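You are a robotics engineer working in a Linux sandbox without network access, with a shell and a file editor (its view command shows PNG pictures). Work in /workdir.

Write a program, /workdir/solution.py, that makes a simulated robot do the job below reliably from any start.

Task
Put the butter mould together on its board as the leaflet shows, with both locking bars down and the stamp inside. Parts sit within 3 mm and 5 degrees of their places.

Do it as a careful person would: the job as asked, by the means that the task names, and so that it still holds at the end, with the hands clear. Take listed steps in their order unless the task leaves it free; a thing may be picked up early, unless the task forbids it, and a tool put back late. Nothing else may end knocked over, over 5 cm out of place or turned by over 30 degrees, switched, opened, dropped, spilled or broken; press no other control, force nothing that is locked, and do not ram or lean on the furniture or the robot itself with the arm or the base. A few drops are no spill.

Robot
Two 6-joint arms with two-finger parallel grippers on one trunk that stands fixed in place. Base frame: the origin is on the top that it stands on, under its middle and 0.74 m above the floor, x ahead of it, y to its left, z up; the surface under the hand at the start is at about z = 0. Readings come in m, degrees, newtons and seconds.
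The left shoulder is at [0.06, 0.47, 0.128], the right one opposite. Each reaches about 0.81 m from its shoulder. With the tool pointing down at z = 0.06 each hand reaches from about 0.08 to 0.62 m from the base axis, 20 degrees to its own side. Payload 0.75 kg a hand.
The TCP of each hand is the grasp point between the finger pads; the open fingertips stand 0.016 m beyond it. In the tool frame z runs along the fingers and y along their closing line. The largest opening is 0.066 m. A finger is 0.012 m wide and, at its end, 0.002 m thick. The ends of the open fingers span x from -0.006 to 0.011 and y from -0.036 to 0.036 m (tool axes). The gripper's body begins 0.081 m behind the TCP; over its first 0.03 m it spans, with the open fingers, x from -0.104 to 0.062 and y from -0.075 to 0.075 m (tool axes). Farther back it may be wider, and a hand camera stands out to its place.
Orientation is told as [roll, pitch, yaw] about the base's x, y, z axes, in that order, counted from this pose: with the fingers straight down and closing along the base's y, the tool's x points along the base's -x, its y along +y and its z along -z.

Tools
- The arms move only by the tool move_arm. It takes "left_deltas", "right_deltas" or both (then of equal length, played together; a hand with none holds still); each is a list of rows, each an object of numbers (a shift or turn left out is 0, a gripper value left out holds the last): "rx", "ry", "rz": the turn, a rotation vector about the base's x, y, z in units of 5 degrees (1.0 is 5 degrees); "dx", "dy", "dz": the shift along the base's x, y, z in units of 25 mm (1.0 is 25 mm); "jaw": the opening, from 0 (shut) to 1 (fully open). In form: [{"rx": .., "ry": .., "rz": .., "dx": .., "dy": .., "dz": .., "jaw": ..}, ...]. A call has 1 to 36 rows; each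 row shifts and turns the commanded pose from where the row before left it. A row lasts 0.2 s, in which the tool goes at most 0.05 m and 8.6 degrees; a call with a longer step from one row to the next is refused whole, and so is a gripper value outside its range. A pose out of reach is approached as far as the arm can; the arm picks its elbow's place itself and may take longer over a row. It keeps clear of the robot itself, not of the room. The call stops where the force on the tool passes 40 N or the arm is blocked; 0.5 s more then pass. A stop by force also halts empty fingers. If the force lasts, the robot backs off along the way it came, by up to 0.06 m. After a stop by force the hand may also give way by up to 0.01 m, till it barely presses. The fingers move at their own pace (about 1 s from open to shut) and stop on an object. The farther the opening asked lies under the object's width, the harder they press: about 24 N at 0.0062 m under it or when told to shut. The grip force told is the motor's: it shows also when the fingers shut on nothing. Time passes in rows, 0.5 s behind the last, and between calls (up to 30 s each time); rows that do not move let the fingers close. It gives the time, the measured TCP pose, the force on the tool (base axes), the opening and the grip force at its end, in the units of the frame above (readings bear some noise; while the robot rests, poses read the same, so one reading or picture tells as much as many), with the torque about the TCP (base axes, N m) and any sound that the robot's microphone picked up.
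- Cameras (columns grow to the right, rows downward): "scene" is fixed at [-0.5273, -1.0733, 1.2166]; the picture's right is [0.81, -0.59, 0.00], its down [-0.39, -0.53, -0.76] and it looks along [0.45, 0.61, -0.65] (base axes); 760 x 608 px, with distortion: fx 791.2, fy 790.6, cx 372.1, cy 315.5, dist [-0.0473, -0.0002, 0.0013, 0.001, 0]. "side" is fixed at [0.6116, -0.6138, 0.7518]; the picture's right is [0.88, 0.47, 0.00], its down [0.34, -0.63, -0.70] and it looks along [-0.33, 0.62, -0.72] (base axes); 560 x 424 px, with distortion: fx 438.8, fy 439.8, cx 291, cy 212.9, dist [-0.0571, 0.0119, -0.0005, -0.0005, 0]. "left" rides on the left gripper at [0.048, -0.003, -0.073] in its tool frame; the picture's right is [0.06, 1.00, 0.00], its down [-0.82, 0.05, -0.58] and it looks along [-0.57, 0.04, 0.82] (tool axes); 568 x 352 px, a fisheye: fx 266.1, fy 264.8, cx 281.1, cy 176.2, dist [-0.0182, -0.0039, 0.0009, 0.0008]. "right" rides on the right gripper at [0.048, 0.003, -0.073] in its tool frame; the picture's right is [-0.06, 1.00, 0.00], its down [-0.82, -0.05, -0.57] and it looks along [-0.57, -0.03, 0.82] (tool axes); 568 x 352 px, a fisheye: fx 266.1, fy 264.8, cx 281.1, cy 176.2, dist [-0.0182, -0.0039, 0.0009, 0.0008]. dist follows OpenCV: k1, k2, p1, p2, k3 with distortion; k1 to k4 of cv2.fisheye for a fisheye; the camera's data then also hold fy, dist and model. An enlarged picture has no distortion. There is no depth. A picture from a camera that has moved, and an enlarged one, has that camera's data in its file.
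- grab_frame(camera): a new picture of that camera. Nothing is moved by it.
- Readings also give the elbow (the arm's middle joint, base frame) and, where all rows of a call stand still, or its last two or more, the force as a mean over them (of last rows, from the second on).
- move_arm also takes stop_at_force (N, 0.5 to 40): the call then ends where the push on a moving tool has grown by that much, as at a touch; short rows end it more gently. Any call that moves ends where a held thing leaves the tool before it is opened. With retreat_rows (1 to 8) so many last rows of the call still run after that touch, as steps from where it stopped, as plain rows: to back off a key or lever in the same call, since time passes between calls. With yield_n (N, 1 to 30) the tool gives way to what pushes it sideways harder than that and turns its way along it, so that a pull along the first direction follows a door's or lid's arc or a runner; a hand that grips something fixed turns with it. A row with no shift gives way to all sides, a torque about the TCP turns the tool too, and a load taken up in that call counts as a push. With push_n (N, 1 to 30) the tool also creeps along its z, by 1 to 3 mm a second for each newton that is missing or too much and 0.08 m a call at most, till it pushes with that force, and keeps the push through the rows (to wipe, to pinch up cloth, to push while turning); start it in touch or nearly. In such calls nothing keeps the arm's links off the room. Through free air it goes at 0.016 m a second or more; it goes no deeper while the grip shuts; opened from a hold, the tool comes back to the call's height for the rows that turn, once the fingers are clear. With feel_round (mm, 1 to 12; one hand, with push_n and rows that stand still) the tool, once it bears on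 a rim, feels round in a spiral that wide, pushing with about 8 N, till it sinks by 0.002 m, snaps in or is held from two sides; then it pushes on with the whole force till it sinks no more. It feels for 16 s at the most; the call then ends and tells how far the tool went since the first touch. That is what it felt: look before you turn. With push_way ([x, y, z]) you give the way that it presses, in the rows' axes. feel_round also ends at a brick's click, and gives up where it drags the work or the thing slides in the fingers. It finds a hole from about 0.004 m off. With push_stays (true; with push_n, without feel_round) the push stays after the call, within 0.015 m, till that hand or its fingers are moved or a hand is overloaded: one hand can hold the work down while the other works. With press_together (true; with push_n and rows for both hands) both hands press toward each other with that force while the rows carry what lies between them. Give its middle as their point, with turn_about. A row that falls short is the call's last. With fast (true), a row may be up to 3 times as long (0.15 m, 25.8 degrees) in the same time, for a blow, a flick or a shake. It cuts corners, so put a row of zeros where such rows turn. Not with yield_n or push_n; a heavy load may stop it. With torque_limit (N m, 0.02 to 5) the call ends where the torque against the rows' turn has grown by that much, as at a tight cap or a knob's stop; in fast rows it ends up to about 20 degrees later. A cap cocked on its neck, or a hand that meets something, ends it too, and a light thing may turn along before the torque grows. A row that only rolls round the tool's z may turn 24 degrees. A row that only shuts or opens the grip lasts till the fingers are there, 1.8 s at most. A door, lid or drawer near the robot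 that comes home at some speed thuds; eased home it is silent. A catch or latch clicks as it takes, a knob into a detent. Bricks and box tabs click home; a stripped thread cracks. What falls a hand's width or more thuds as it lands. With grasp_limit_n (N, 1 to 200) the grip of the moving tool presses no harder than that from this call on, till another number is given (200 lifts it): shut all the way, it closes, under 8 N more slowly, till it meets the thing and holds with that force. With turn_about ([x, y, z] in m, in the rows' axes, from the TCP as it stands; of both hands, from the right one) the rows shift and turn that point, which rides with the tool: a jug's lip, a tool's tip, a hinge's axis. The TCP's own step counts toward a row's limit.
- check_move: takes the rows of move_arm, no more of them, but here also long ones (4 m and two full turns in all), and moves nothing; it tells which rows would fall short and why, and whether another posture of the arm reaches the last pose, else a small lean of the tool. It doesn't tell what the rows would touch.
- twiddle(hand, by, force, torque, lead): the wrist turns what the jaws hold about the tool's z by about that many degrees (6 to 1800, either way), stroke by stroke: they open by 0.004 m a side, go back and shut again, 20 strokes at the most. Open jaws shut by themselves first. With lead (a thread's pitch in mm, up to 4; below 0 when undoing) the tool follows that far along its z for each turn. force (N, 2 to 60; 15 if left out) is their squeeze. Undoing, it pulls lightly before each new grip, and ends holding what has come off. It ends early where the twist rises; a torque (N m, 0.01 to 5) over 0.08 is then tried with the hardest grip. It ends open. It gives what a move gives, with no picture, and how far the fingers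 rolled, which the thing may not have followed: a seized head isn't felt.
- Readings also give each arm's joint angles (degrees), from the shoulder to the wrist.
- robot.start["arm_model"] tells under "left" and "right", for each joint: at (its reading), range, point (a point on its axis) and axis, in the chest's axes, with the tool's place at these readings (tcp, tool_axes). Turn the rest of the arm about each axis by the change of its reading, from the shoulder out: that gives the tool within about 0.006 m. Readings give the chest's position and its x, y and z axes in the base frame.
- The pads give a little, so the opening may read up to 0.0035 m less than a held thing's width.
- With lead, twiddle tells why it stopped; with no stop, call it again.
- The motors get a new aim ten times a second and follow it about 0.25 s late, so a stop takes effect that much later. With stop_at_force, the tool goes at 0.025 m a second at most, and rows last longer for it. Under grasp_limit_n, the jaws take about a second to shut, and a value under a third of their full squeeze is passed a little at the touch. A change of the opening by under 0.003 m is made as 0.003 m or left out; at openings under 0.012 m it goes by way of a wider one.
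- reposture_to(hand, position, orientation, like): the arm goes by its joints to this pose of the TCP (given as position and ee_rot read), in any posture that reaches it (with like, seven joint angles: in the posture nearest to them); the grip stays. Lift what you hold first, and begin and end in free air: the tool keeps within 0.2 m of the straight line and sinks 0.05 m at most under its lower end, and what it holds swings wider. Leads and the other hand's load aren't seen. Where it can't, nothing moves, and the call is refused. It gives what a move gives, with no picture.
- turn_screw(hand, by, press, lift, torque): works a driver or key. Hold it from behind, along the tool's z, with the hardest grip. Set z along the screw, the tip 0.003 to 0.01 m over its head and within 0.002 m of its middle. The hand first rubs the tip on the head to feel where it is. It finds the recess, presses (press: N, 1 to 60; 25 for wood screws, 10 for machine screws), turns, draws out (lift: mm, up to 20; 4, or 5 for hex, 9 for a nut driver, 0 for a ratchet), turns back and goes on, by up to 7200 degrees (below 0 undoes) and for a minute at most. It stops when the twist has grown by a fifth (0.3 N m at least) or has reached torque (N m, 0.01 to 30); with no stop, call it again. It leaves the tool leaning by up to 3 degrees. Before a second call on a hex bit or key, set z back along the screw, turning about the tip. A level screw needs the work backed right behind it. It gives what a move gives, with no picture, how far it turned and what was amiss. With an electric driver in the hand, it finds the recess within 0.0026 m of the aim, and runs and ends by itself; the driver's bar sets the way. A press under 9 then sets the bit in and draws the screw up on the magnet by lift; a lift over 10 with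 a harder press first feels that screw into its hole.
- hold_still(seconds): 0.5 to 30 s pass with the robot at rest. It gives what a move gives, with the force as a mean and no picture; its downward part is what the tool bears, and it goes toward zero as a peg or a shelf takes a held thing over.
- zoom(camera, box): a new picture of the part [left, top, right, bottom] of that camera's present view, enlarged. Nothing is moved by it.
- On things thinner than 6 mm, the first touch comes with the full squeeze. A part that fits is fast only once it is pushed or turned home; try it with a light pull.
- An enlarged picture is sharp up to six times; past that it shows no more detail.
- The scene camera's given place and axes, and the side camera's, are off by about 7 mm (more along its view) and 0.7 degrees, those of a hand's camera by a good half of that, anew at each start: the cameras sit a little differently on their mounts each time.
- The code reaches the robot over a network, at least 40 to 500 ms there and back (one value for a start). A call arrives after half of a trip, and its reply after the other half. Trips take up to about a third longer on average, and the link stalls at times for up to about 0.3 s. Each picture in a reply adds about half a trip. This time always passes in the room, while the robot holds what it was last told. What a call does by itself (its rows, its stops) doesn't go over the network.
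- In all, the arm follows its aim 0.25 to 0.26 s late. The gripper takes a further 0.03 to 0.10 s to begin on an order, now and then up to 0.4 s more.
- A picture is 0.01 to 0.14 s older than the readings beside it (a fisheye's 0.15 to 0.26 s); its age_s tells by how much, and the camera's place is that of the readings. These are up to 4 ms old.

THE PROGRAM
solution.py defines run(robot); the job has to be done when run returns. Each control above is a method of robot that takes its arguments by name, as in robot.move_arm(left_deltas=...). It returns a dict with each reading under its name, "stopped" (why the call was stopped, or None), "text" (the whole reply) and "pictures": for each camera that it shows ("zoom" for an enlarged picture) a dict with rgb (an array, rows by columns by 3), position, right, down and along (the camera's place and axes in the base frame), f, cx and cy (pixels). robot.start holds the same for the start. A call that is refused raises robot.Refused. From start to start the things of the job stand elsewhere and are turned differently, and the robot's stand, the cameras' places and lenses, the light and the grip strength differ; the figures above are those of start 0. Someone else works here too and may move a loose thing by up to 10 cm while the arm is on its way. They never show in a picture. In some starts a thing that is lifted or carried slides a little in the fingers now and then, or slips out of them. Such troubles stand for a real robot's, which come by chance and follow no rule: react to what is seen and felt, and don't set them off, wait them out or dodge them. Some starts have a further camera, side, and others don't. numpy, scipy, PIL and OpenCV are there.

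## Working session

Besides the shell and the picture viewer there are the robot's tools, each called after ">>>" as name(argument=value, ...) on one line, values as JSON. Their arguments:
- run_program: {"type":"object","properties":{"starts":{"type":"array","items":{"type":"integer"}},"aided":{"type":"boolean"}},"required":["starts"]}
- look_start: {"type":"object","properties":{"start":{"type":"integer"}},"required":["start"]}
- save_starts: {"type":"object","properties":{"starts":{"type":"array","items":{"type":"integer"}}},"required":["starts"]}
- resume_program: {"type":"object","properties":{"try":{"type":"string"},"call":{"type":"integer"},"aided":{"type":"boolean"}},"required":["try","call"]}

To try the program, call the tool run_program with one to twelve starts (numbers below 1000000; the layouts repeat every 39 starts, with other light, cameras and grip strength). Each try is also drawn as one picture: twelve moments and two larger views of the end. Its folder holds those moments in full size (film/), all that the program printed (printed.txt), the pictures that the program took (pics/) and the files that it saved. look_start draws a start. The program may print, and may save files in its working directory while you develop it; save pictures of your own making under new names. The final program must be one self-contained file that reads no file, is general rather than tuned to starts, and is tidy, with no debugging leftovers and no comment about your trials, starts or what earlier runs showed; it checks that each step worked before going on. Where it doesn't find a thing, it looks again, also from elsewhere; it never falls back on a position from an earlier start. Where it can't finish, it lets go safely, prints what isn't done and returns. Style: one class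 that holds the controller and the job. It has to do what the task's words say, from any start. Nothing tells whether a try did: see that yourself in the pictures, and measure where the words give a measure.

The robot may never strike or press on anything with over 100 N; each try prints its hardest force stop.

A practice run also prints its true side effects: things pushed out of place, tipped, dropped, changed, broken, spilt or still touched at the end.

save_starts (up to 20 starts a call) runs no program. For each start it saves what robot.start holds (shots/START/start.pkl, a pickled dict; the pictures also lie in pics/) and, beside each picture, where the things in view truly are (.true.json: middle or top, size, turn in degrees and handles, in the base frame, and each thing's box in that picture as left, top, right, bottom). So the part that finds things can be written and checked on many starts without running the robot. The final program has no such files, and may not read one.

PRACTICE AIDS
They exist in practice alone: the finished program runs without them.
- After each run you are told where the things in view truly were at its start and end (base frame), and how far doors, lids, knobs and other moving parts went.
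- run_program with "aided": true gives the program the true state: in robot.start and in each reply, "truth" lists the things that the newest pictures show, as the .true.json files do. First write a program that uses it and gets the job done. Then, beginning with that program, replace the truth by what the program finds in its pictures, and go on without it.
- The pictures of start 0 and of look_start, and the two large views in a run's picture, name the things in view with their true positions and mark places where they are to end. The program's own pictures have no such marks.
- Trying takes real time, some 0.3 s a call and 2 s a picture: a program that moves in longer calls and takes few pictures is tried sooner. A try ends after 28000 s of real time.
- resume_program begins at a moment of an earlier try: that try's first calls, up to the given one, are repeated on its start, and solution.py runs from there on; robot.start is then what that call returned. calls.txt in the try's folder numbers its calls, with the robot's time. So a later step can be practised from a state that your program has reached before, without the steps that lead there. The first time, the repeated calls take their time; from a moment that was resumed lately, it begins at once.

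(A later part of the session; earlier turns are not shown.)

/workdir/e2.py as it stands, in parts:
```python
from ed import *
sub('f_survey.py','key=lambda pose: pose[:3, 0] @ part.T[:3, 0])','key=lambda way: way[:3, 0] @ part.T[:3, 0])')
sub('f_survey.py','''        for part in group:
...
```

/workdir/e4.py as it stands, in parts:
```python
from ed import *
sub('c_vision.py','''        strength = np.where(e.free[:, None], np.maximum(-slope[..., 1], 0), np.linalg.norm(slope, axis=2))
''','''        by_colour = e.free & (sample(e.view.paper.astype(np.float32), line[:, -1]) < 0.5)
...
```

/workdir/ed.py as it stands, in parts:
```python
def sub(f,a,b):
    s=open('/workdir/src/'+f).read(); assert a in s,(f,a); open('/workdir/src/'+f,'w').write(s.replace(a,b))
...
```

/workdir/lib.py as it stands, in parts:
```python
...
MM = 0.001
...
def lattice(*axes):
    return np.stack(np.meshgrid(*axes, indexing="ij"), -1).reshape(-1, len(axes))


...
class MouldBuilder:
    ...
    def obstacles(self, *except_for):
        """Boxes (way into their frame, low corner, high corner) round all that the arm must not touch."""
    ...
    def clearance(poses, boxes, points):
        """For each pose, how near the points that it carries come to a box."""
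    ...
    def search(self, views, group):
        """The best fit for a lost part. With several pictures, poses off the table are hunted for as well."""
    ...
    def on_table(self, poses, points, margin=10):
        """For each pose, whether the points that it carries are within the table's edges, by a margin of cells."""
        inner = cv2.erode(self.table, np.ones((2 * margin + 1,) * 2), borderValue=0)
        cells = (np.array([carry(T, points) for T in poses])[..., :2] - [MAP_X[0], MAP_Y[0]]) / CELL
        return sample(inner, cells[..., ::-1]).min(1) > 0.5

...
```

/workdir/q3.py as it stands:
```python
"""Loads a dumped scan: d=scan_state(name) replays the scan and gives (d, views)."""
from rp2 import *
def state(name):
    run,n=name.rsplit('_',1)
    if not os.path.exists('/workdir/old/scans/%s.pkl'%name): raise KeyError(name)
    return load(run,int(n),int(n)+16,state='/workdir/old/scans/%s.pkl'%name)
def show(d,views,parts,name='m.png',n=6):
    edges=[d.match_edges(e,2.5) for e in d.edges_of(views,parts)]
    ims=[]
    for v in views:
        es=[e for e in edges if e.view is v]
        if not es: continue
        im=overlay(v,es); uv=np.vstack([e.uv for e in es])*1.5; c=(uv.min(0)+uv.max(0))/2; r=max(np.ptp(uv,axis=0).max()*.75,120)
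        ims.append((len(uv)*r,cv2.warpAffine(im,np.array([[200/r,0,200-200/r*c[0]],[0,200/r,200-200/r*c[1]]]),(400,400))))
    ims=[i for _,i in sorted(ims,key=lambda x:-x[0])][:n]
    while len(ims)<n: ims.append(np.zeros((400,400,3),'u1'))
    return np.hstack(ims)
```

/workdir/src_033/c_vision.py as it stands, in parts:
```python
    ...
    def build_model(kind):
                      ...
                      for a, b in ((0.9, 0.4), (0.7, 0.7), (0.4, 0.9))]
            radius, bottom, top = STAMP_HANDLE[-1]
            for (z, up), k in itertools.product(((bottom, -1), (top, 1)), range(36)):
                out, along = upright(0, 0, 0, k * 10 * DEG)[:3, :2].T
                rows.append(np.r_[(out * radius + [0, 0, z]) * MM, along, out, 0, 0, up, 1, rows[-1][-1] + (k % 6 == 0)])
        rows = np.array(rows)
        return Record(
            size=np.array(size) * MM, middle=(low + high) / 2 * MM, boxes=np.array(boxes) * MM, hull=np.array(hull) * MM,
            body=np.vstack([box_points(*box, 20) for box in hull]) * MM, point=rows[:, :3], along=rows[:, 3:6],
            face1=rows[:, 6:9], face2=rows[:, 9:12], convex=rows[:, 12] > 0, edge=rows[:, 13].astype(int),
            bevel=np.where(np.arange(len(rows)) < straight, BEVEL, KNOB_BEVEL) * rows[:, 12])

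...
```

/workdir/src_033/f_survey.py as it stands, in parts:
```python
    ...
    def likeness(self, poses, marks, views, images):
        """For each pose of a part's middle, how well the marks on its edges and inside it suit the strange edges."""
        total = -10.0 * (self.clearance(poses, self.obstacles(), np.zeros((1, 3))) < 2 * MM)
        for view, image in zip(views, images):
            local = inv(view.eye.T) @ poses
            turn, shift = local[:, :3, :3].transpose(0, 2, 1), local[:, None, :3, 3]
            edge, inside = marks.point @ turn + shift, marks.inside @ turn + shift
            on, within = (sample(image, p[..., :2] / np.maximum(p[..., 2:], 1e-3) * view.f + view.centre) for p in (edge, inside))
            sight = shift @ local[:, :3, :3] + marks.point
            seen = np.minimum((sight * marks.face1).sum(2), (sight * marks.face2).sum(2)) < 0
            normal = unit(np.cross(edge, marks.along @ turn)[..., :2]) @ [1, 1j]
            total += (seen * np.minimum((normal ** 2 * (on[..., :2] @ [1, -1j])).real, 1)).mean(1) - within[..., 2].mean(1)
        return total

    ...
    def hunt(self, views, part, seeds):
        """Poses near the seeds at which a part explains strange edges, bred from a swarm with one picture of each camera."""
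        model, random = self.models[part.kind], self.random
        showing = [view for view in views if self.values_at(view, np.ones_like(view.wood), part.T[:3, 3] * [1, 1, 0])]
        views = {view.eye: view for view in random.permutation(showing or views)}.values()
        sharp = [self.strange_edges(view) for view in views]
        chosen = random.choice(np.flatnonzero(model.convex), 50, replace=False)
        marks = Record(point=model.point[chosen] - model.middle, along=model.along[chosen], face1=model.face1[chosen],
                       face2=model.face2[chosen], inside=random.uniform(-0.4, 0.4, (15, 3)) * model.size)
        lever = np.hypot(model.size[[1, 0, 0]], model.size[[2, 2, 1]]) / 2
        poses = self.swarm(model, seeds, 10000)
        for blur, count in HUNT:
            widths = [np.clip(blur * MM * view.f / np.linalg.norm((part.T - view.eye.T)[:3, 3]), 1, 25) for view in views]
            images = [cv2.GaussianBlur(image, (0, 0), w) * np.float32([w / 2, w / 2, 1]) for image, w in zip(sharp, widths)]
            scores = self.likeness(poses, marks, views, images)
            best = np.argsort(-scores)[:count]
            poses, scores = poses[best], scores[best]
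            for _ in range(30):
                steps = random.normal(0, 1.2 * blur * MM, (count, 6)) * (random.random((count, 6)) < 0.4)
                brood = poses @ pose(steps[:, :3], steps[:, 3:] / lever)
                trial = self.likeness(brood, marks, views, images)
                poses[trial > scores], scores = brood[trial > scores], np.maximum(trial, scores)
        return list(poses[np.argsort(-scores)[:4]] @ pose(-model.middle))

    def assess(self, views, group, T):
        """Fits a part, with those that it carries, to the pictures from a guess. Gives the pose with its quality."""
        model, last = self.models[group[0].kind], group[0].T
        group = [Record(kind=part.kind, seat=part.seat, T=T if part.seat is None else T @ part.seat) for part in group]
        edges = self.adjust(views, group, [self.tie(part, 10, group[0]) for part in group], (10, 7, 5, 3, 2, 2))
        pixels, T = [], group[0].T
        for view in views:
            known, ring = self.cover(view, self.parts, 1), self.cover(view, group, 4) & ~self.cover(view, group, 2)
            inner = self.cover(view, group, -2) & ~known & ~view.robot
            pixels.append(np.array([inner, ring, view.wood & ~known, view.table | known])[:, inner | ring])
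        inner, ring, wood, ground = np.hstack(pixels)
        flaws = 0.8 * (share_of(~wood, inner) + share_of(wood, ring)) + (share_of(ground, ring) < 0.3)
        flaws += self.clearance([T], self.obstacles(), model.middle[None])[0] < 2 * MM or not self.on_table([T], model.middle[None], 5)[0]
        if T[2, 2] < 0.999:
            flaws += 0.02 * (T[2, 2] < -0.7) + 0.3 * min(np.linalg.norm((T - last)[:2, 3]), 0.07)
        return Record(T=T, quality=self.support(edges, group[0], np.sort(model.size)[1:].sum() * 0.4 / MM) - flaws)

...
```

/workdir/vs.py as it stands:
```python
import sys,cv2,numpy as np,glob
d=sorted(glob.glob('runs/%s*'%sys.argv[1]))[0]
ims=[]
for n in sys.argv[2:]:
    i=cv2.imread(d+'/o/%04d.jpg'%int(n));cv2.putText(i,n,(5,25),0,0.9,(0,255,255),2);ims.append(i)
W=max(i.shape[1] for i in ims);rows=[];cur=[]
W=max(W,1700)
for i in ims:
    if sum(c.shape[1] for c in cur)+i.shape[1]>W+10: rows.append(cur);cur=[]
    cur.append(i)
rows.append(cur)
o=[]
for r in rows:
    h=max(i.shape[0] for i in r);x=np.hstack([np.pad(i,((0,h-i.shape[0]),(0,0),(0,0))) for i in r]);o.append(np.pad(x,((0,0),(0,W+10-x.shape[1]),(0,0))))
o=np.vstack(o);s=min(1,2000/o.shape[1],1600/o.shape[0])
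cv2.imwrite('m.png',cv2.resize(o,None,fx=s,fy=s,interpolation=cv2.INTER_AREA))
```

```bash
cd /workdir; grep -v "step\|look " runs/036_start327/out.txt | awk '$1>190' | cut -c1-190; grep -c . runs/036_start327/sends.txt
```

```text
 211  595 WORK end True calls 26
 214  601 LEAN 11.500 [  0.29   1.12   1.08 | 10.04   0.09  -0.22]
 214  601 RELEASE [ -0.26   0.73  -0.17 | -0.06  -0.06   0.18] [-1.4 -3.3  5.3] board [210.1  41.1]
 219  611 STRAIGHTEN
 236  643 LEAN 0.000 [  0.38   0.18  -0.02 | -0.03  -0.02   0.11]
 236  644 PLAN bar right lean 0>0 up [-0. -0.  1.] [ 0.  0. 25.] from [ 0.206 -0.15 ] to [0.127 0.035 0.056] 
 244  654 FORGET bar [ 0.206 -0.15   0.   ]
 244  654 SAY Looking again: the bar is not where it was.
 258  686 SCAN rrssssllxxxx lost [] bo(210,41,4) ba(298,-316,128) st(382,182,90) ba(266,-144,100)
 258  687 PLAN bar right lean 0>0 up [ 0. -0.  1.] [ 0.  0. 25.] from [ 0.266 -0.144] to [0.127 0.034 0.056] 
 274  717 FORGET bar [ 0.243 -0.09   0.128]
 274  717   STOPPED the bar slipped out of the fingers stopped in row 7 (right hand): the held thing left the tool; the commanded pose is now the measured one
 274  717 SAY Looking again: the bar slipped out of the fingers.
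 286  748 SCAN rrssssllxxxx lost [] bo(210,41,4) ba(298,-316,128) st(382,182,90) ba(140,-154,94 up[ 0. -1. -0.])
 286  749 PLAN bar right lean 0>0 up [-0. -0.  1.] [ 0.  0. 25.] from [ 0.298 -0.316] to [0.127 0.034 0.056] 
 299  776 FORGET bar [ 0.299 -0.307  0.123]
 299  776   STOPPED the bar slipped out of the fingers stopped in row 6 (right hand): the held thing left the tool; the commanded pose is now the measured one
 299  776 SAY Looking again: the bar slipped out of the fingers.
 313  817 SCAN rrssssllxxxx lost [] bo(210,41,4) st(382,182,90) ba(140,-154,94 up[ 0. -1. -0.]) ba(321,-295,149 up[-0.  1.  0.])
 313  822 PLAN bar left lean 34>56 up [ 0. -1. -0.] [ 9. -7. 14.] from [ 0.14  -0.154] to [ 0.368 -0.1    0.064] RELAY
 354  925 SETDOWN [1.    0.007 0.   ] low -0.2 [ 0.  -2.1  3.5]
 359  935 PLAN bar left lean 50>40 up [ 1. -0.  0.] [ 0.  0. 25.] from [ 0.368 -0.1  ] to [ 0.112 -0.18   0.   ] RELAY
 361      SHORT move_arm 36 rows: left hand out of reach, approached as far as the arm can: row 28 (row 28: joint 5 at its end (1 is at the shoulder); short by 0.002 m and 6.0 degrees)
 362      SHORT move_arm 24 rows: left hand out of reach, approached as far as the arm can: row 18 (row 18: joint 5 at its end (1 is at the shoulder); short by 0.007 m and 0.0 degrees)
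 362  947 SAY Looking again: the left arm finds no way.
 372  977 SCAN sssllrrxxx lost [] bo(210,41,5) st(382,182,90) ba(368,-100,-39 up[ 1. -0.  0.]) ba(321,-294,149 up[-0.  1.  0.])
 372  982 PLAN bar left lean 50>40 up [ 1. -0.  0.] [ 0.  0. 25.] from [ 0.368 -0.1  ] to [0.132 0.244 0.   ] RELAY
 392 1019 FORGET bar [0.135 0.24  0.065]
 392 1019   STOPPED the bar slipped out of the fingers stopped in row 26 (left hand): the held thing left the tool; the commanded pose is now the measured one
 392 1019 SAY Looking again: the bar slipped out of the fingers.
 406 1045 SCAN ssssllrrxxxx lost [] bo(210,41,5) st(382,183,90) ba(321,-294,149 up[0. 1. 0.]) ba(137,259,153 up[0. 1. 0.])
 406 1057 PLAN bar right lean 34>56 up [0. 1. 0.] [-9.  7. 14.] from [ 0.321 -0.294] to [-0.048 -0.212  0.064] RELAY
 425 1097 FORGET bar [ 0.24  -0.316  0.191]
 425 1097   STOPPED the bar slipped out of the fingers stopped in row 8 (right hand): the held thing left the tool; the commanded pose is now the measured one
 425 1097 SAY Looking again: the bar slipped out of the fingers.
 437 1124 SCAN ssssllrrxxxx lost [] bo(210,41,5) st(382,182,90) ba(137,259,153 up[-0.  1.  0.]) ba(258,-288,149 up[-0.  1.  0.])
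 437 1130 PLAN bar left lean 34>56 up [-0.  1.  0.] [-9.  7. 14.] from [0.137 0.259] to [0.012 0.228 0.064] RELAY
 459 1171 FORGET bar [0.09 0.22 0.18]
 459 1171   STOPPED the bar slipped out of the fingers stopped in row 13 (left hand): the held thing left the tool; the commanded pose is now the measured one
 459 1171 SAY Looking again: the bar slipped out of the fingers.
 471 1198 SCAN ssssllrrxxxx lost [] bo(210,41,5) st(382,182,90) ba(258,-288,149 up[-0.  1.  0.]) ba(115,204,9)
 471 1199 PLAN bar left lean 0>0 up [-0. -0.  1.] [ 0.  0. 25.] from [0.115 0.204] to [0.127 0.035 0.056] 
 511 1268 WORK bar True calls 18
 514 1272 RELEASE [  1.14  -0.69  -0.02 |  0.15  -0.29   0.02] [ 0.7  3.6 10.4] board [210.   40.7]
 519 1293 PLAN bar right lean 34>56 up [-0.  1.  0.] [ 9.  7. 14.] from [ 0.258 -0.288] to [ 0.192 -0.188  0.064] RELAY
 557 1351 SETDOWN [ 1.    -0.009  0.003] low -0.1 [-0.3 -2.9  7. ]
 562 1372 PLAN bar right lean 42>48 up [ 1.  0. -0.] [ 0.  0. 25.] from [ 0.191 -0.188] to [0.048 0.236 0.   ] RELAY
 580 1417 FORGET bar [0.05  0.24  0.035]
 580 1417   STOPPED the bar slipped out of the fingers stopped in row 29 (right hand): the held thing left the tool; the commanded pose is now the measured one
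 580 1417 SAY Looking again: the bar slipped out of the fingers.
 594 1442 SCAN ssssllxxxx lost [] bo(210,41,5) st(382,183,90) ba(54,241,106)
 594 1442 PLAN bar left lean 0>0 up [ 0. -0.  1.] [ 0.  0. 25.] from [0.054 0.241] to [0.293 0.048 0.056] 
 610 1465 FORGET bar [0.054 0.233 0.12 ]
 610 1466   STOPPED the bar slipped out of the fingers stopped in row 5 (left hand): the held thing left the tool; the commanded pose is now the measured one
 610 1466 SAY Looking again: the bar slipped out of the fingers.
 624 1491 SCAN llssssrrxxxx lost [] bo(210,42,5) st(382,183,90) ba(61,247,116 up[0. 1. 0.])
 624 1498 PLAN bar left lean 18>72 up [0. 1. 0.] [ 5.  9. 14.] from [0.061 0.247] to [ 0.236 -0.196  0.064] RELAY
 640 1519 FORGET bar [0.112 0.157 0.162]
 640 1519   STOPPED the bar slipped out of the fingers stopped in row 9 (left hand): the held thing left the tool; the commanded pose is now the measured one
 640 1519 SAY Looking again: the bar slipped out of the fingers.
 652 1536 FORGET bar [0.115 0.248 0.008]
 652 1542 FORGET bar [0.104 0.231 0.   ]
 652 1573 SCAN llssssrrxxxx lost [] bo(210,42,5) st(382,183,90) ba(104,232,-35 up[ 0. -0. -1.])
 652 1581 PLAN bar left lean 40>50 up [ 0. -0. -1.] [ 0. -0.  3.] from [0.104 0.232] to [0.052 0.216 0.064] RELAY
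 684 1635 SETDOWN [-1.    -0.001  0.008] low 0.1 [-0.3  0.3  5. ]
 689 1643 PLAN bar left lean 50>40 up [-1.  0. -0.] [ 0.  0. 25.] from [0.052 0.217] to [-0.02   0.224  0.   ] RELAY
 721 1683 SETDOWN [ 0.006 -0.004  1.   ] low -0.5 [0.6 3.4 9.5]
 726 1687 PLAN bar left lean 0>0 up [0. 0. 1.] [ 0.  0. 25.] from [-0.019  0.228] to [0.293 0.048 0.056] 
 764 1729 WORK bar True calls 17
 767 1732 RELEASE [  0.79  -0.03  -0.50 | -0.04  -0.22   0.28] [-0.3  2.  12.2] board [210.   41.7]
 772 1738 PLAN stamp left lean 0>0 up [ 0. -0.  1.] [ 0.  0. 73.] from [0.382 0.183] to [0.21  0.042 0.022] 
 818 1794 WORK stamp True calls 24
 821 1800 RELEASE [  0.87  -1.17  -0.23 | -0.23  -0.69  -0.14] [-0.2  3.  11.1] board [209.8  41.9]
 826 1807 SAY The mould is put together.
 829 1813 END sim 1128.200 robot wall 1331.243
400
```

```bash
cd /workdir; awk '$1>=185 && $1<=236' runs/036_start327/out.txt | cut -c1-210 | tail -32; python3 vs.py 036_start327 214 219
```

```text
 194  566    step end to 50 [ -0.96   0.53  54.65 | -0.03   7.03  -0.16] load -0.6 
 195  568    step end to 50 [ -1.16   0.30  52.84 | -0.05   7.02   0.05] load 0.2 
 196  569    step end to 50 [  0.18  -0.65  48.83 | -0.19   6.92   0.31] load 0.4 
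 197  571    step end to 50 [  0.97  -0.64  47.03 | -0.21   6.81   0.42] load -0.4 
 197  571    step end to 45 [  0.97  -0.64  47.03 | -0.21   6.81   0.42] load -0.4 
 198  573    step end to 45 [  0.88  -0.33  43.63 | -0.20   7.02   0.37] load 0.0 
 198  573    step end to 36 [  0.88  -0.33  43.63 | -0.20   7.02   0.37] load 0.0 
 199  575    step end to 36 [  3.91   0.83  43.35 |  0.22   4.53  -0.31] load -0.8 
 200  577    step end to 36 [  2.08   1.56  40.94 |  0.11   1.97  -0.74] load -0.5 
 201  580    step end to 36 [  0.48   0.66  38.49 |  0.22   0.56  -0.19] load -1.0 
 202  582    step end to 36 [  0.28   0.68  38.49 |  0.22   0.56  -0.19] load -0.8 
 203  584    step end to 36 [ -0.36   0.57  35.05 |  0.19  -0.03  -0.32] load -0.6 
 203  584    step end to 0 [ -0.36   0.57  35.05 |  0.19  -0.03  -0.32] load -0.6 
 204  585    step end to 0 [ -2.20   0.82  31.25 |  0.49   0.34   0.10] load -0.2 
 205  587    step end to 0 [ -0.96  -0.48  22.42 |  0.17   0.25   0.33] load 0.5 
 206  589    step end to 0 [ -0.03  -0.38  15.65 |  0.27   0.26   0.19] load 1.4 
 207  590    step end to 0 [ -0.65  -0.22  13.35 |  0.37   0.46   0.21] load 1.8 
 208  591    step end to 0 [ -0.07  -0.57   7.24 |  0.16   0.37   0.18] load 1.2 
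 209  592    step end to 0 [ -0.25  -0.50   4.04 |  0.16   0.37   0.21] load 2.2 
 210  593    step end to 0 [  0.83  -0.47   1.08 |  0.12  -0.03   0.41] load 1.6 
 211  595    step end to 0 [  1.00  -0.54   0.28 |  0.02  -0.12   0.32] load 3.3 
 211  595 WORK end True calls 26
 214  601 LEAN 11.500 [  0.29   1.12   1.08 | 10.04   0.09  -0.22]
 214  601   look r 2 d [  0.14  -0.25  -0.06 | -0.17  -0.11  -0.00] grip [  0.38   0.01  -0.29 |  0.06  -0.25  -0.06] bo0.96 en0.94 si0.95 en*0.99 si0.94
 214  601 RELEASE [ -0.26   0.73  -0.17 | -0.06  -0.06   0.18] [-1.4 -3.3  5.3] board [210.1  41.1]
 219  611   look r 2 d [ -0.41   0.01  -0.37 |  0.04   0.21   0.07]  en0.98 bo1.00 en0.65 si0.97 st0.85 si0.88 ba0.42
 219  611 STRAIGHTEN
 225  628   look l 2 d [  0.13  -0.06  -0.33 |  0.13   0.11  -0.03]  en0.96 bo1.00 en1.00 si0.97 st0.95 si0.73 ba1.00
 230  635   look l 2 d [  0.04   0.10  -0.02 | -0.07   0.02   0.00]  en0.93 bo1.00 en1.00 si0.97 st0.94 si0.91 ba1.00
 236  643 LEAN 0.000 [  0.38   0.18  -0.02 | -0.03  -0.02   0.11]
 236  643   look l 2 d [  0.08   0.05   0.16 | -0.05  -0.02  -0.01]  en0.71 bo0.94 en0.99 si0.97 st0.99 ba1.00 si1.00
 236  644 PLAN bar right lean 0>0 up [-0. -0.  1.] [ 0.  0. 25.] from [ 0.206 -0.15 ] to [0.127 0.035 0.056] 
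```

View /workdir/m.png

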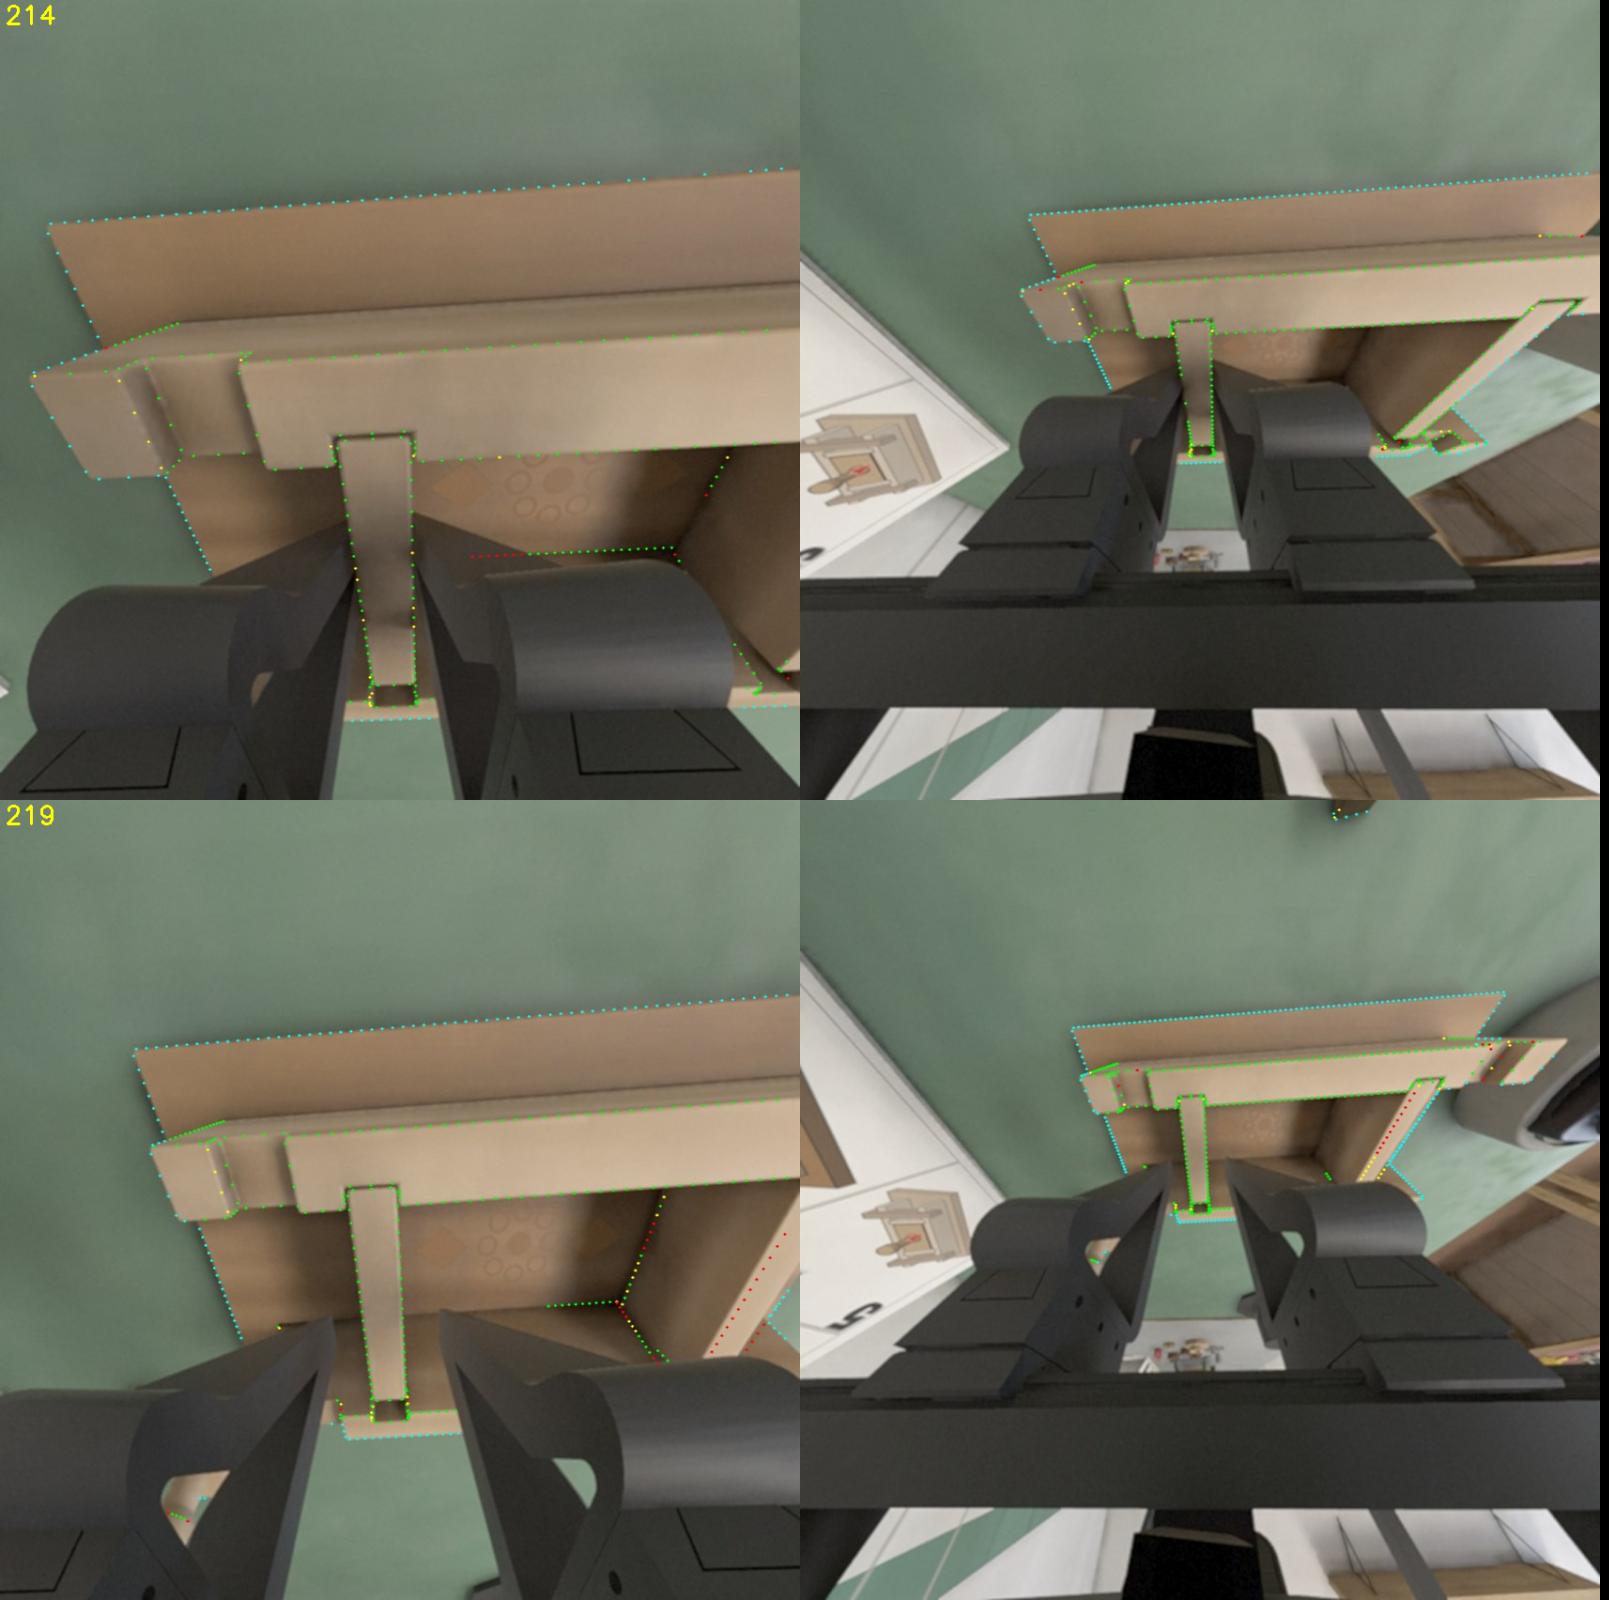

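```bash
cd /workdir; python3 - <<'E'
import glob,re,collections
import numpy as np
car=collections.Counter(); slip=collections.Counter(); out=[]
for f in sorted(glob.glob('runs/0[23]*/out.txt')):
    name=f.split('/')[1]
    if name[:3] not in ('021','025','028','034','036'): continue
    L=open(f).read().split('\n'); ev=[]; seen=set()
    for i,l in enumerate(L):
        if 'PLAN' in l: kind=l.split()[3]; up=re.search(r'up \[(.*?)\]',l)[1].split(); st='' if float(up[2])>.9 else '_fallen'; car[kind+st]+=1
        if 'SAY Looking again' in l and 'slipped' in l: slip[kind+st]+=1; ev.append('SLIP-'+kind+st)
        m=re.search(r'grip \[(.*?)\|(.*?)\]',l)
        if m:
            v=np.array(re.findall(r'-?\d+\.\d+',m[0]),float)
            if np.abs(v[:3]).max()>2.5 or np.abs(v[3:]).max()>3: ev.append('%s%s(%.0f,%.0f,%.0f°)'%(kind,st,v[0],v[2],v[4]))
    if ev: print(name,' '.join(ev))
print(car,slip)
E
```

```text
021_start100 end(6,-5,0°) end(-6,2,-1°) end(-2,-16,1°) end(-3,-0,-0°) end(3,-0,-1°) SLIP-bar SLIP-bar_fallen bar_fallen(-5,-0,2°) SLIP-bar_fallen SLIP-bar_fallen bar_fallen(-0,-0,0°) SLIP-stamp
021_start101 side(-3,-5,6°) SLIP-end end_fallen(4,1,1°) SLIP-end_fallen end(0,-6,-1°)
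021_start104 side(-1,3,-0°) side(-0,-5,0°) side(-0,4,-0°) side(0,4,-0°) end(0,3,-0°) end(-3,-1,1°) end(3,-1,-1°)
021_start107 side(-0,3,-0°) side(9,-0,1°) side(-10,-0,1°) side(1,1,3°) end(1,4,0°) end(-1,3,-0°) bar(1,4,-0°) bar(-1,3,-0°)
021_start108 end(3,-1,-1°) end(-3,1,1°) bar(1,3,0°)
021_start110 bar(-0,1,-0°)
021_start111 end(-1,-6,0°) SLIP-stamp stamp(19,-2,-12°) stamp(-16,17,11°) stamp(18,-2,-12°) stamp(-15,16,10°)
021_start46 bar(-1,-1,3°) bar(9,-0,2°) bar(-11,0,5°)
025_start117 side(1,-26,0°) end(2,-17,-3°) end(2,-1,-6°) SLIP-stamp stamp(-0,1,0°) stamp(0,8,0°)
025_start118 end(-0,-3,0°) SLIP-end end(0,-5,-0°)
025_start119 end(-2,-6,2°) end(-0,-3,-1°) bar(3,0,0°) bar(-3,-0,-1°) bar(-0,-3,-0°)
025_start120 side(0,-5,-0°) end(1,-8,-2°) stamp(0,-3,-1°)
025_start121 end(3,1,0°) stamp(1,0,-0°)
025_start123 SLIP-end
025_start126 end(3,-1,-2°)
025_start127 side(-0,-4,0°) end(4,-3,-1°) end(-2,3,1°) SLIP-bar
025_start128 stamp(0,-0,-0°) stamp(-0,0,0°)
025_start129 side(-1,-11,1°) end(-1,-7,1°) stamp(0,-5,2°)
028_start122 bar(-0,0,-3°)
028_start132 SLIP-bar
028_start135 side(-1,-5,0°) end(-1,-5,1°) bar(1,-3,-2°)
028_start136 side(-2,-9,0°) end(-1,-14,0°) SLIP-bar
028_start152 SLIP-side side_fallen(-5,0,1°) side(-8,-0,2°) end(1,-3,-1°) stamp(1,1,-1°)
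028_start154 SLIP-side
028_start155 SLIP-side
034_start313 SLIP-side SLIP-stamp
034_start315 end(-1,-15,-0°) end(-1,-10,1°) SLIP-bar
034_start316 stamp(0,3,-0°) stamp(-1,-4,1°)
034_start319 end(-1,0,-0°)
034_start321 end(3,0,-1°) end(-3,-0,1°)
034_start322 bar(0,3,-4°) bar(-0,-3,4°)
034_start323 SLIP-end end_fallen(-0,0,1°) SLIP-bar
036_start324 side(-1,-9,2°)
036_start325 bar(0,-0,0°)
036_start327 SLIP-bar SLIP-bar bar_fallen(0,-6,-0°) bar_fallen(-4,-0,-1°) SLIP-bar_fallen SLIP-bar_fallen bar_fallen(-0,3,0°) SLIP-bar_fallen bar_fallen(-0,-3,-1°) SLIP-bar_fallen SLIP-bar SLIP-bar_fallen bar_fallen(-10,2,-1°) bar_fallen(10,-1,1°) stamp(-0,4,0°)
036_start328 end(1,-3,-0°) end(0,-8,-0°) SLIP-bar stamp(0,-0,-1°)
036_start333 SLIP-side side(-0,-6,0°) SLIP-bar
036_start334 end(0,-7,-0°) end(-4,-1,1°) end(3,1,-2°) end(2,-3,0°) SLIP-bar bar_fallen(-17,-1,5°)
Counter({'bar': 156, 'end': 142, 'side': 132, 'stamp': 67, 'bar_fallen': 39, 'side_fallen': 13, 'end_fallen': 6}) Counter({'bar': 12, 'bar_fallen': 8, 'side': 5, 'stamp': 4, 'end': 4, 'end_fallen': 1})
```

```bash
cd /workdir; grep -v "step\|look " runs/033_start202/out.txt | cut -c1-220 | sed -n '8,34p'; n=$(grep SCAN runs/033_start202/out.txt | tail -3 | head -1 | awk '{print $1}'); python3 vs.py 033_start202 $n
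```

```text
  83  264 WORK side True calls 17
  86  268 RELEASE [  0.79   0.26  -0.12 |  0.20   0.18  -0.16] [-1.   4.5  9.5] board [160.8  76.9]
  91  295 PLAN side left lean 26>64 up [ 0. -1.  0.] [-7. -8. 30.] from [0.257 0.12 ] to [-0.14   0.164  0.105] RELAY
 123  354 SETDOWN [-1.     0.001 -0.001] low -0.0 [-1.2  0.6  3.4]
 128  416 PLAN side right lean 66>24 up [-1. -0.  0.] [ 0.  0. 41.] from [-0.139  0.164] to [-0.14  -0.164  0.   ] RELAY
 151  478 DROP side 23 49 board frame [-296.  214.  233.]
 151  478 FORGET side [-0.044 -0.224  0.233]
 151  478 SAY Looking again: the side slipped out of the fingers.
 163  547 SCAN ssssllrrxxxx lost [] bo(161,78,91) ba(224,-383,115) en(-44,-272,13) ba(193,-152,106) st(9,214,77) en(45,-122,25) si(46,-183,-161)
 163  550 PLAN side right lean 8>8 up [-0.  0.  1.] [ 0.  0. 41.] from [ 0.046 -0.183] to [0.123 0.077 0.014] 
 204  630 WORK side True calls 18
 207  634 RELEASE [ -0.93   0.13   0.15 | -0.63   0.09  -0.06] [-0.4 -5.2 10.9] board [160.9  77.3]
 212  644 PLAN end right lean 0>0 up [ 0. -0.  1.] [ 0.  0. 38.] from [-0.044 -0.272] to [0.163 0.022 0.022] 
 269  754 WORK end True calls 33
 272  758 RELEASE [  0.21  -0.24  -0.16 | -0.21   0.10  -0.26] [ 0.9 -0.1 10.1] board [161.3  77.9]
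 277  768 PLAN end left lean 16>16 up [0. 0. 1.] [ 0.  0. 38.] from [ 0.045 -0.122] to [0.16  0.133 0.022] 
 294  836 DROP end 22 28 board frame [ 53.  -9. 135.]
 294  836 FORGET end [0.169 0.13  0.135]
 294  836 SAY Looking again: the end slipped out of the fingers.
 306 1042 SCAN ssssllrrxxxx lost ['end'] bo(161,77,92) ba(225,-383,115) ba(193,-152,106) st(9,214,77)
 320 1136 SCAN ssssllrrxxxx lost [] bo(161,77,91) ba(225,-383,115) ba(193,-152,106) st(9,214,77) en(142,125,131 up[ 0.76 -0.47  0.44])
 320 1172 PLAN end left lean 0>0 up [ 0.76 -0.47  0.44] [ -6. -14.  39.] from [0.142 0.125] to [0.202 0.125 0.037] DRAG
 325 1203 FORGET end [0.142 0.125 0.037]
 325 1203 SAY Looking again: the end is not where it was.
 339 1308 SCAN llssssrrxxxx lost ['end'] bo(161,77,92) ba(224,-383,115) ba(193,-152,106) st(9,214,77)
 354 1440 SCAN ssssllrrxxxx lost [] bo(161,77,92) ba(224,-383,115) ba(193,-152,106) st(9,214,77) en(108,76,101 up[ 0.34 -0.41  0.85])
 354 1450 PLAN end left lean 0>0 up [ 0.34 -0.41  0.85] [ 38. -13.  52.] from [0.108 0.076] to [0.053 0.172 0.049] DRAG
```

View /workdir/m.png

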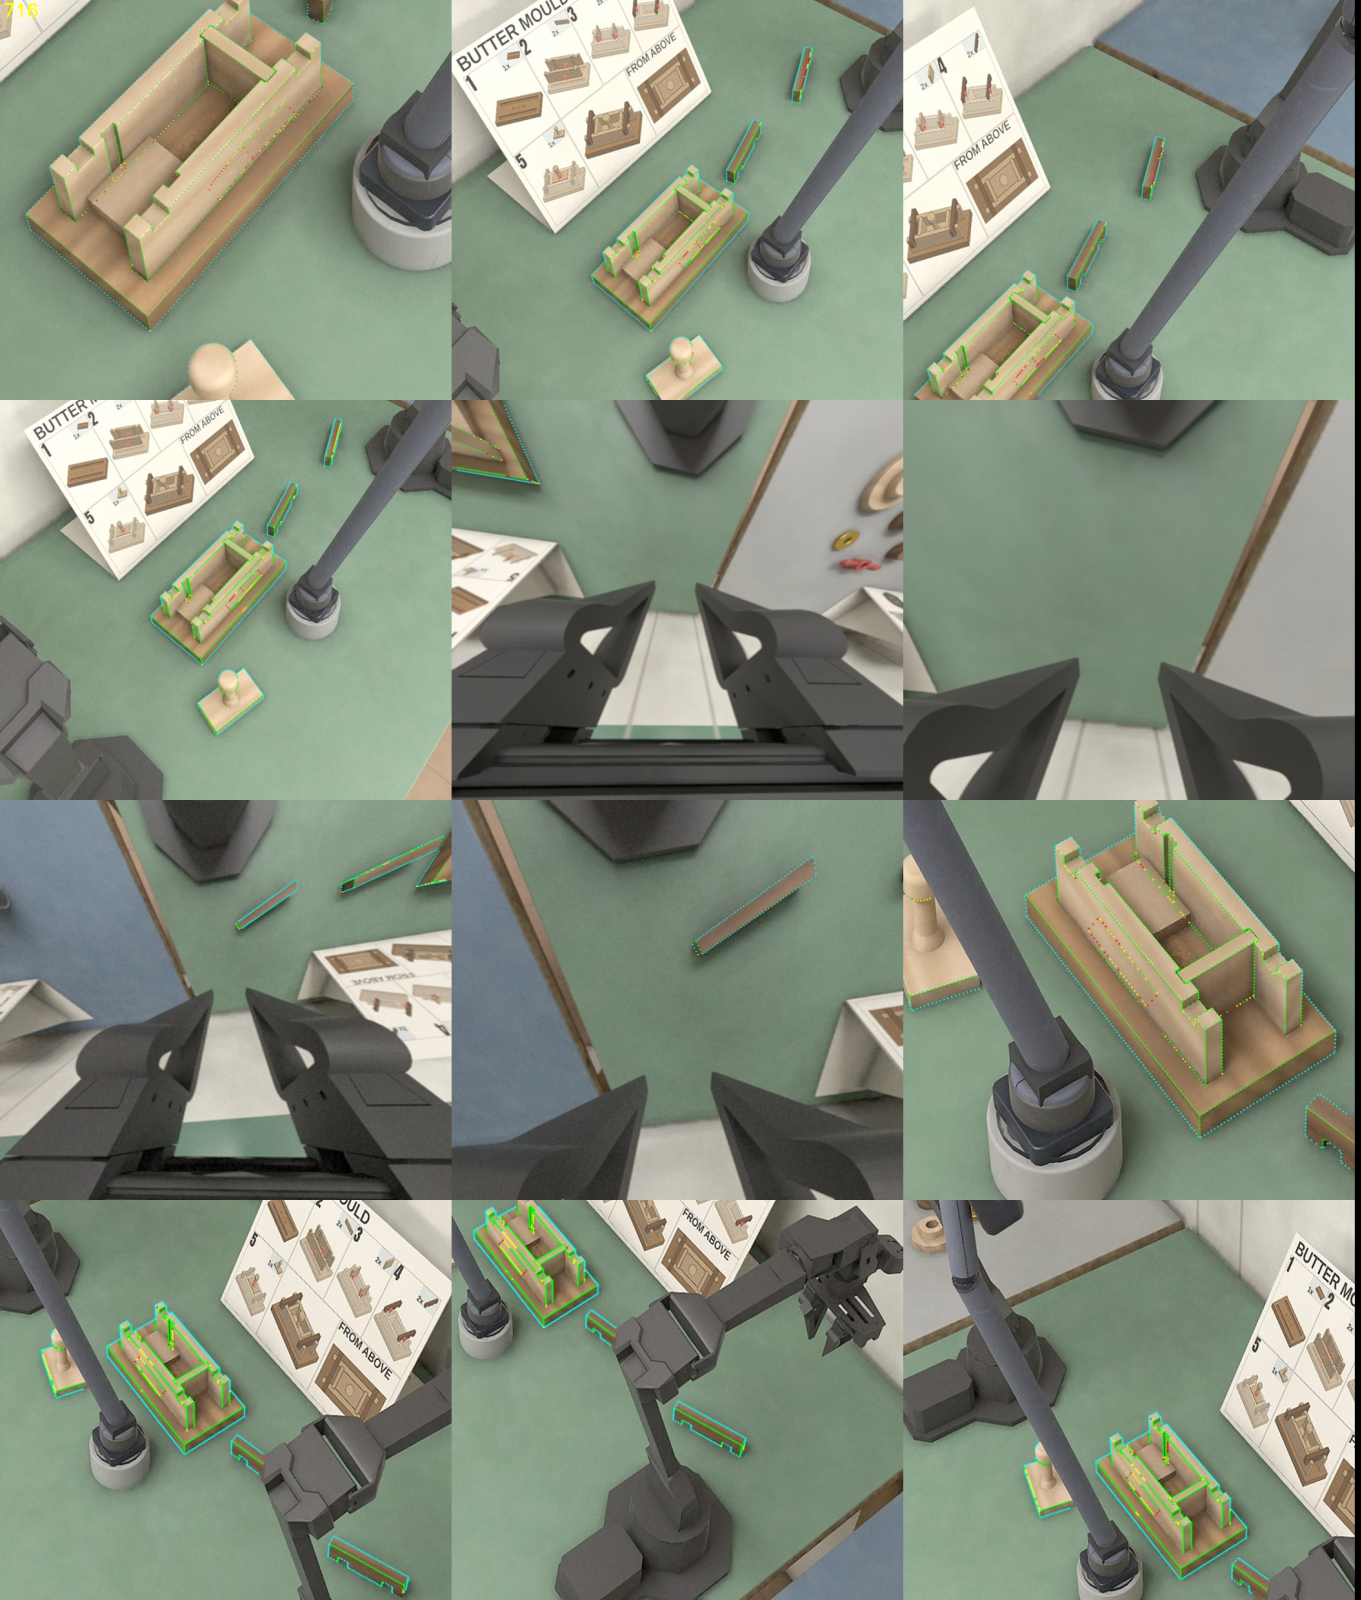

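```bash
cd /workdir; cat q2.py; echo ----; cat q6.py; ls old/scans | wc -l; ls old/scans | tr '\n' ' ' | cut -c1-1500
```

```text
"""Replays recorded runs with the recorded build and dumps each scan's state and pictures."""
import sys,glob,pickle,os
from rp2 import *
import lib
def dump(run):
    name=os.path.basename(run); start=int(name.split('start')[-1].split('_')[0])
    states=[0]+sorted(int(f.split('_')[-1][:-4]) for f in glob.glob(run+'/o/state_*.pkl'))
    scans=[int(l.split()[0]) for l in open(run+'/out.txt') if ' SCAN ' in l]
    for a,b in zip(states,states[1:]+[10**6]):
        todo=[n for n in scans if a<n<=b][:3]
        if not todo: continue
        d=load(name,a,todo[-1]); scan=d.scan
        def spy(d=d,scan=scan):
            st=pickle.dumps({k:v for k,v in vars(d).items() if k not in ('robot','t0','models') and not callable(v)}); n=d.robot.n
            v=scan(); open('/workdir/old/scans/%s_%04d.pkl'%(name,n),'wb').write(st); print(name,n,flush=True); return v
        d.scan=spy
        try:
            if a==0:
                d.job()
            else:
                first=[1]; survey=d.survey; back=d.draw_back
                d.draw_back=lambda:None if d.robot.n==a else back()
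                d.survey=lambda:None if d.robot.n==a else survey()
                d.assemble()
        except Stop as e:
            if 'until' not in str(e): print(name,a,e,flush=True)
        except RuntimeError as e: print(name,a,e)
for r in sys.argv[1:]: dump('/workdir/'+r)
----
from q3 import *
rows=[]
for name in sys.argv[1:]:
    d=state('032_start'+name); lost=list(d.lost); t=time.time(); log=[]; forget=d.forget; hunt=d.hunt; search=d.search
    d.forget=lambda p:(log.append('F:'+p.kind),lost.append(p),forget(p)); d.hunt=lambda *a:(log.append('hunt'),hunt(*a))[1]
    def sr(v,g):
        r=search(v,g)
        if len(v)>1: log.append('%s%.2f'%(g[0].kind,r.quality))
        return r
    d.search=sr
    views=d.scan(); e=[d.match_edges(e,2.5) for e in d.edges_of(views,d.parts)]; lost=list(dict.fromkeys(lost))
    rest=[d.support(e,p) for p in without(d.parts,lost) if p.seat is None]
    print(name,'%.0fs'%(time.time()-t),*log,'|',*['%s %.2f %s %s'%(p.kind,d.support(e,p),np.round(p.T[:3,3]*1000).astype(int),np.round(p.T[2,:3],2)) if len(lost)<4 else '%.2f'%d.support(e,p) for p in lost if p in d.parts],'LOST' if d.lost else '',*[p.kind for p in d.lost],'| others %.2f'%min(rest+[1]),flush=True)
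    if os.environ.get('K'): rows.append(show(d,views,[p for p in lost if p in d.parts][:1],n=2))
if rows: cv2.imwrite('/workdir/m%s.png'%os.environ.get('K',''),np.vstack(rows))
106
032_start200_0002.pkl 032_start200_0127.pkl 032_start200_0208.pkl 032_start200_0235.pkl 032_start200_0339.pkl 032_start200_0367.pkl 032_start200_0403.pkl 032_start200_0431.pkl 032_start201_0002.pkl 032_start201_0115.pkl 032_start201_0135.pkl 032_start201_0278.pkl 032_start201_0519.pkl 032_start201_0791.pkl 032_start201_0813.pkl 032_start201_0883.pkl 032_start201_0897.pkl 032_start201_0911.pkl 032_start202_0002.pkl 032_start202_0027.pkl 032_start202_0054.pkl 032_start202_0131.pkl 032_start202_0151.pkl 032_start202_0261.pkl 032_start202_0283.pkl 032_start202_0297.pkl 032_start202_0324.pkl 032_start202_0339.pkl 032_start202_0354.pkl 032_start203_0002.pkl 032_start203_0067.pkl 032_start203_0096.pkl 032_start203_0114.pkl 032_start203_0213.pkl 032_start203_0286.pkl 032_start203_0369.pkl 032_start203_0395.pkl 032_start204_0002.pkl 032_start204_0187.pkl 032_start204_0212.pkl 032_start204_0241.pkl 032_start204_0268.pkl 032_start204_0295.pkl 032_start205_0002.pkl 032_start205_0077.pkl 032_start205_0091.pkl 032_start205_0105.pkl 032_start206_0002.pkl 032_start206_0069.pkl 032_start206_0083.pkl 032_start206_0099.pkl 032_start206_0183.pkl 032_start206_0197.pkl 032_start206_0211.pkl 032_start206_0289.pkl 032_start206_0303.pkl 032_start206_0317.pkl 032_start206_0395.pkl 032_start206_0409.pkl 032_start206_0423.pkl 032_start206_0483.pkl 032_start206_0497.pkl 032_start206_0511.pkl 032_start206_0530.pkl 032_start206_0545.pkl 032_start206_0560.pkl 032_start207_0002.pkl 032_start207_0027.pkl 032_
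```

```bash
cd /workdir; cat q3.py; cp runs/033_start202/solution.py lib.py; (time OMP_NUM_THREADS=1 timeout 560 python3 q2.py runs/033_start202) 2>&1 | tail -30
```

```text
"""Loads a dumped scan: d=scan_state(name) replays the scan and gives (d, views)."""
from rp2 import *
def state(name):
    run,n=name.rsplit('_',1)
    if not os.path.exists('/workdir/old/scans/%s.pkl'%name): raise KeyError(name)
    return load(run,int(n),int(n)+16,state='/workdir/old/scans/%s.pkl'%name)
def show(d,views,parts,name='m.png',n=6):
    edges=[d.match_edges(e,2.5) for e in d.edges_of(views,parts)]
    ims=[]
    for v in views:
        es=[e for e in edges if e.view is v]
        if not es: continue
        im=overlay(v,es); uv=np.vstack([e.uv for e in es])*1.5; c=(uv.min(0)+uv.max(0))/2; r=max(np.ptp(uv,axis=0).max()*.75,120)
        ims.append((len(uv)*r,cv2.warpAffine(im,np.array([[200/r,0,200-200/r*c[0]],[0,200/r,200-200/r*c[1]]]),(400,400))))
    ims=[i for _,i in sorted(ims,key=lambda x:-x[0])][:n]
    while len(ims)<n: ims.append(np.zeros((400,400,3),'u1'))
    return np.hstack(ims)
033_start202 2
Looking again: the side slipped out of the fingers.
033_start202 30
Looking again: the side slipped out of the fingers.
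033_start202 151
Looking again: the end slipped out of the fingers.
033_start202 294
033_start202 308
Looking again: the end is not where it was.
033_start202 327
033_start202 342
Looking again: the end is not where it was.
033_start202 358
033_start202 372
Looking again: the end is not where it was.
033_start202 390
033_start202 404
Looking again: the end is not where it was.
033_start202 422
033_start202 436
Looking again: the end is not where it was.
033_start202 454

real	9m20.016s
user	9m13.172s
sys	0m5.227s
```

```bash
cd /workdir; python3 - <<'E'
from ed import *
sub('f_survey.py','''        total = -10.0 * (self.clearance(poses, self.obstacles(), np.zeros((1, 3))) < 2 * MM)
''','''        total = -10.0 * (self.clearance(poses, self.obstacles(), marks.core) < 0)
''')
sub('f_survey.py','''inside=random.uniform(-0.4, 0.4, (15, 3)) * model.size)''','''inside=random.uniform(-0.4, 0.4, (15, 3)) * model.size, core=model.core - model.middle)''')
sub('f_survey.py','''        flaws += self.clearance([T], self.obstacles(), model.middle[None])[0] < 2 * MM or not self.on_table([T], model.middle[None], 5)[0]
''','''        flaws += self.clearance([T], self.obstacles(), model.core)[0] < 0
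        flaws += not self.on_table([T], model.middle[None], 5)[0]
''')
sub('c_vision.py','''            body=np.vstack''','''            core=((low + high) / 2 + lattice((-0.2, 0.2), (-0.25, 0.25), (-0.2, 0.2)) * size) * MM,
            body=np.vstack''')
E
python3 build.py lib; sed -i "s/d=state('032_start'+name)/d=state(os.environ.get('R','032')+'_start'+name)/" q6.py
(R=033 K=0 OMP_NUM_THREADS=1 python3 q6.py 202_0294 202_0308 202_0327 > a.txt &  R=033 K=1 OMP_NUM_THREADS=1 python3 q6.py 202_0358 202_0390 202_0422 > b.txt; wait); cat a.txt b.txt
```

```text
202_0294 51s hunt hunt hunt hunt hunt end0.50 | LOST end | others 0.98
202_0308 41s hunt hunt hunt hunt hunt end0.72 | end 0.74 [ 90 126  88] [-0.77  0.42 -0.48]  | others 0.98
202_0327 39s hunt hunt hunt hunt end0.97 | end 0.98 [189 133  28] [0.   1.   0.01]  | others 0.96
202_0358 50s hunt hunt hunt hunt hunt end0.60 | LOST end | others 0.97
202_0390 42s hunt hunt hunt hunt hunt end0.49 | LOST end | others 0.94
202_0422 41s hunt hunt hunt hunt hunt end0.69 | LOST end | others 0.94
```

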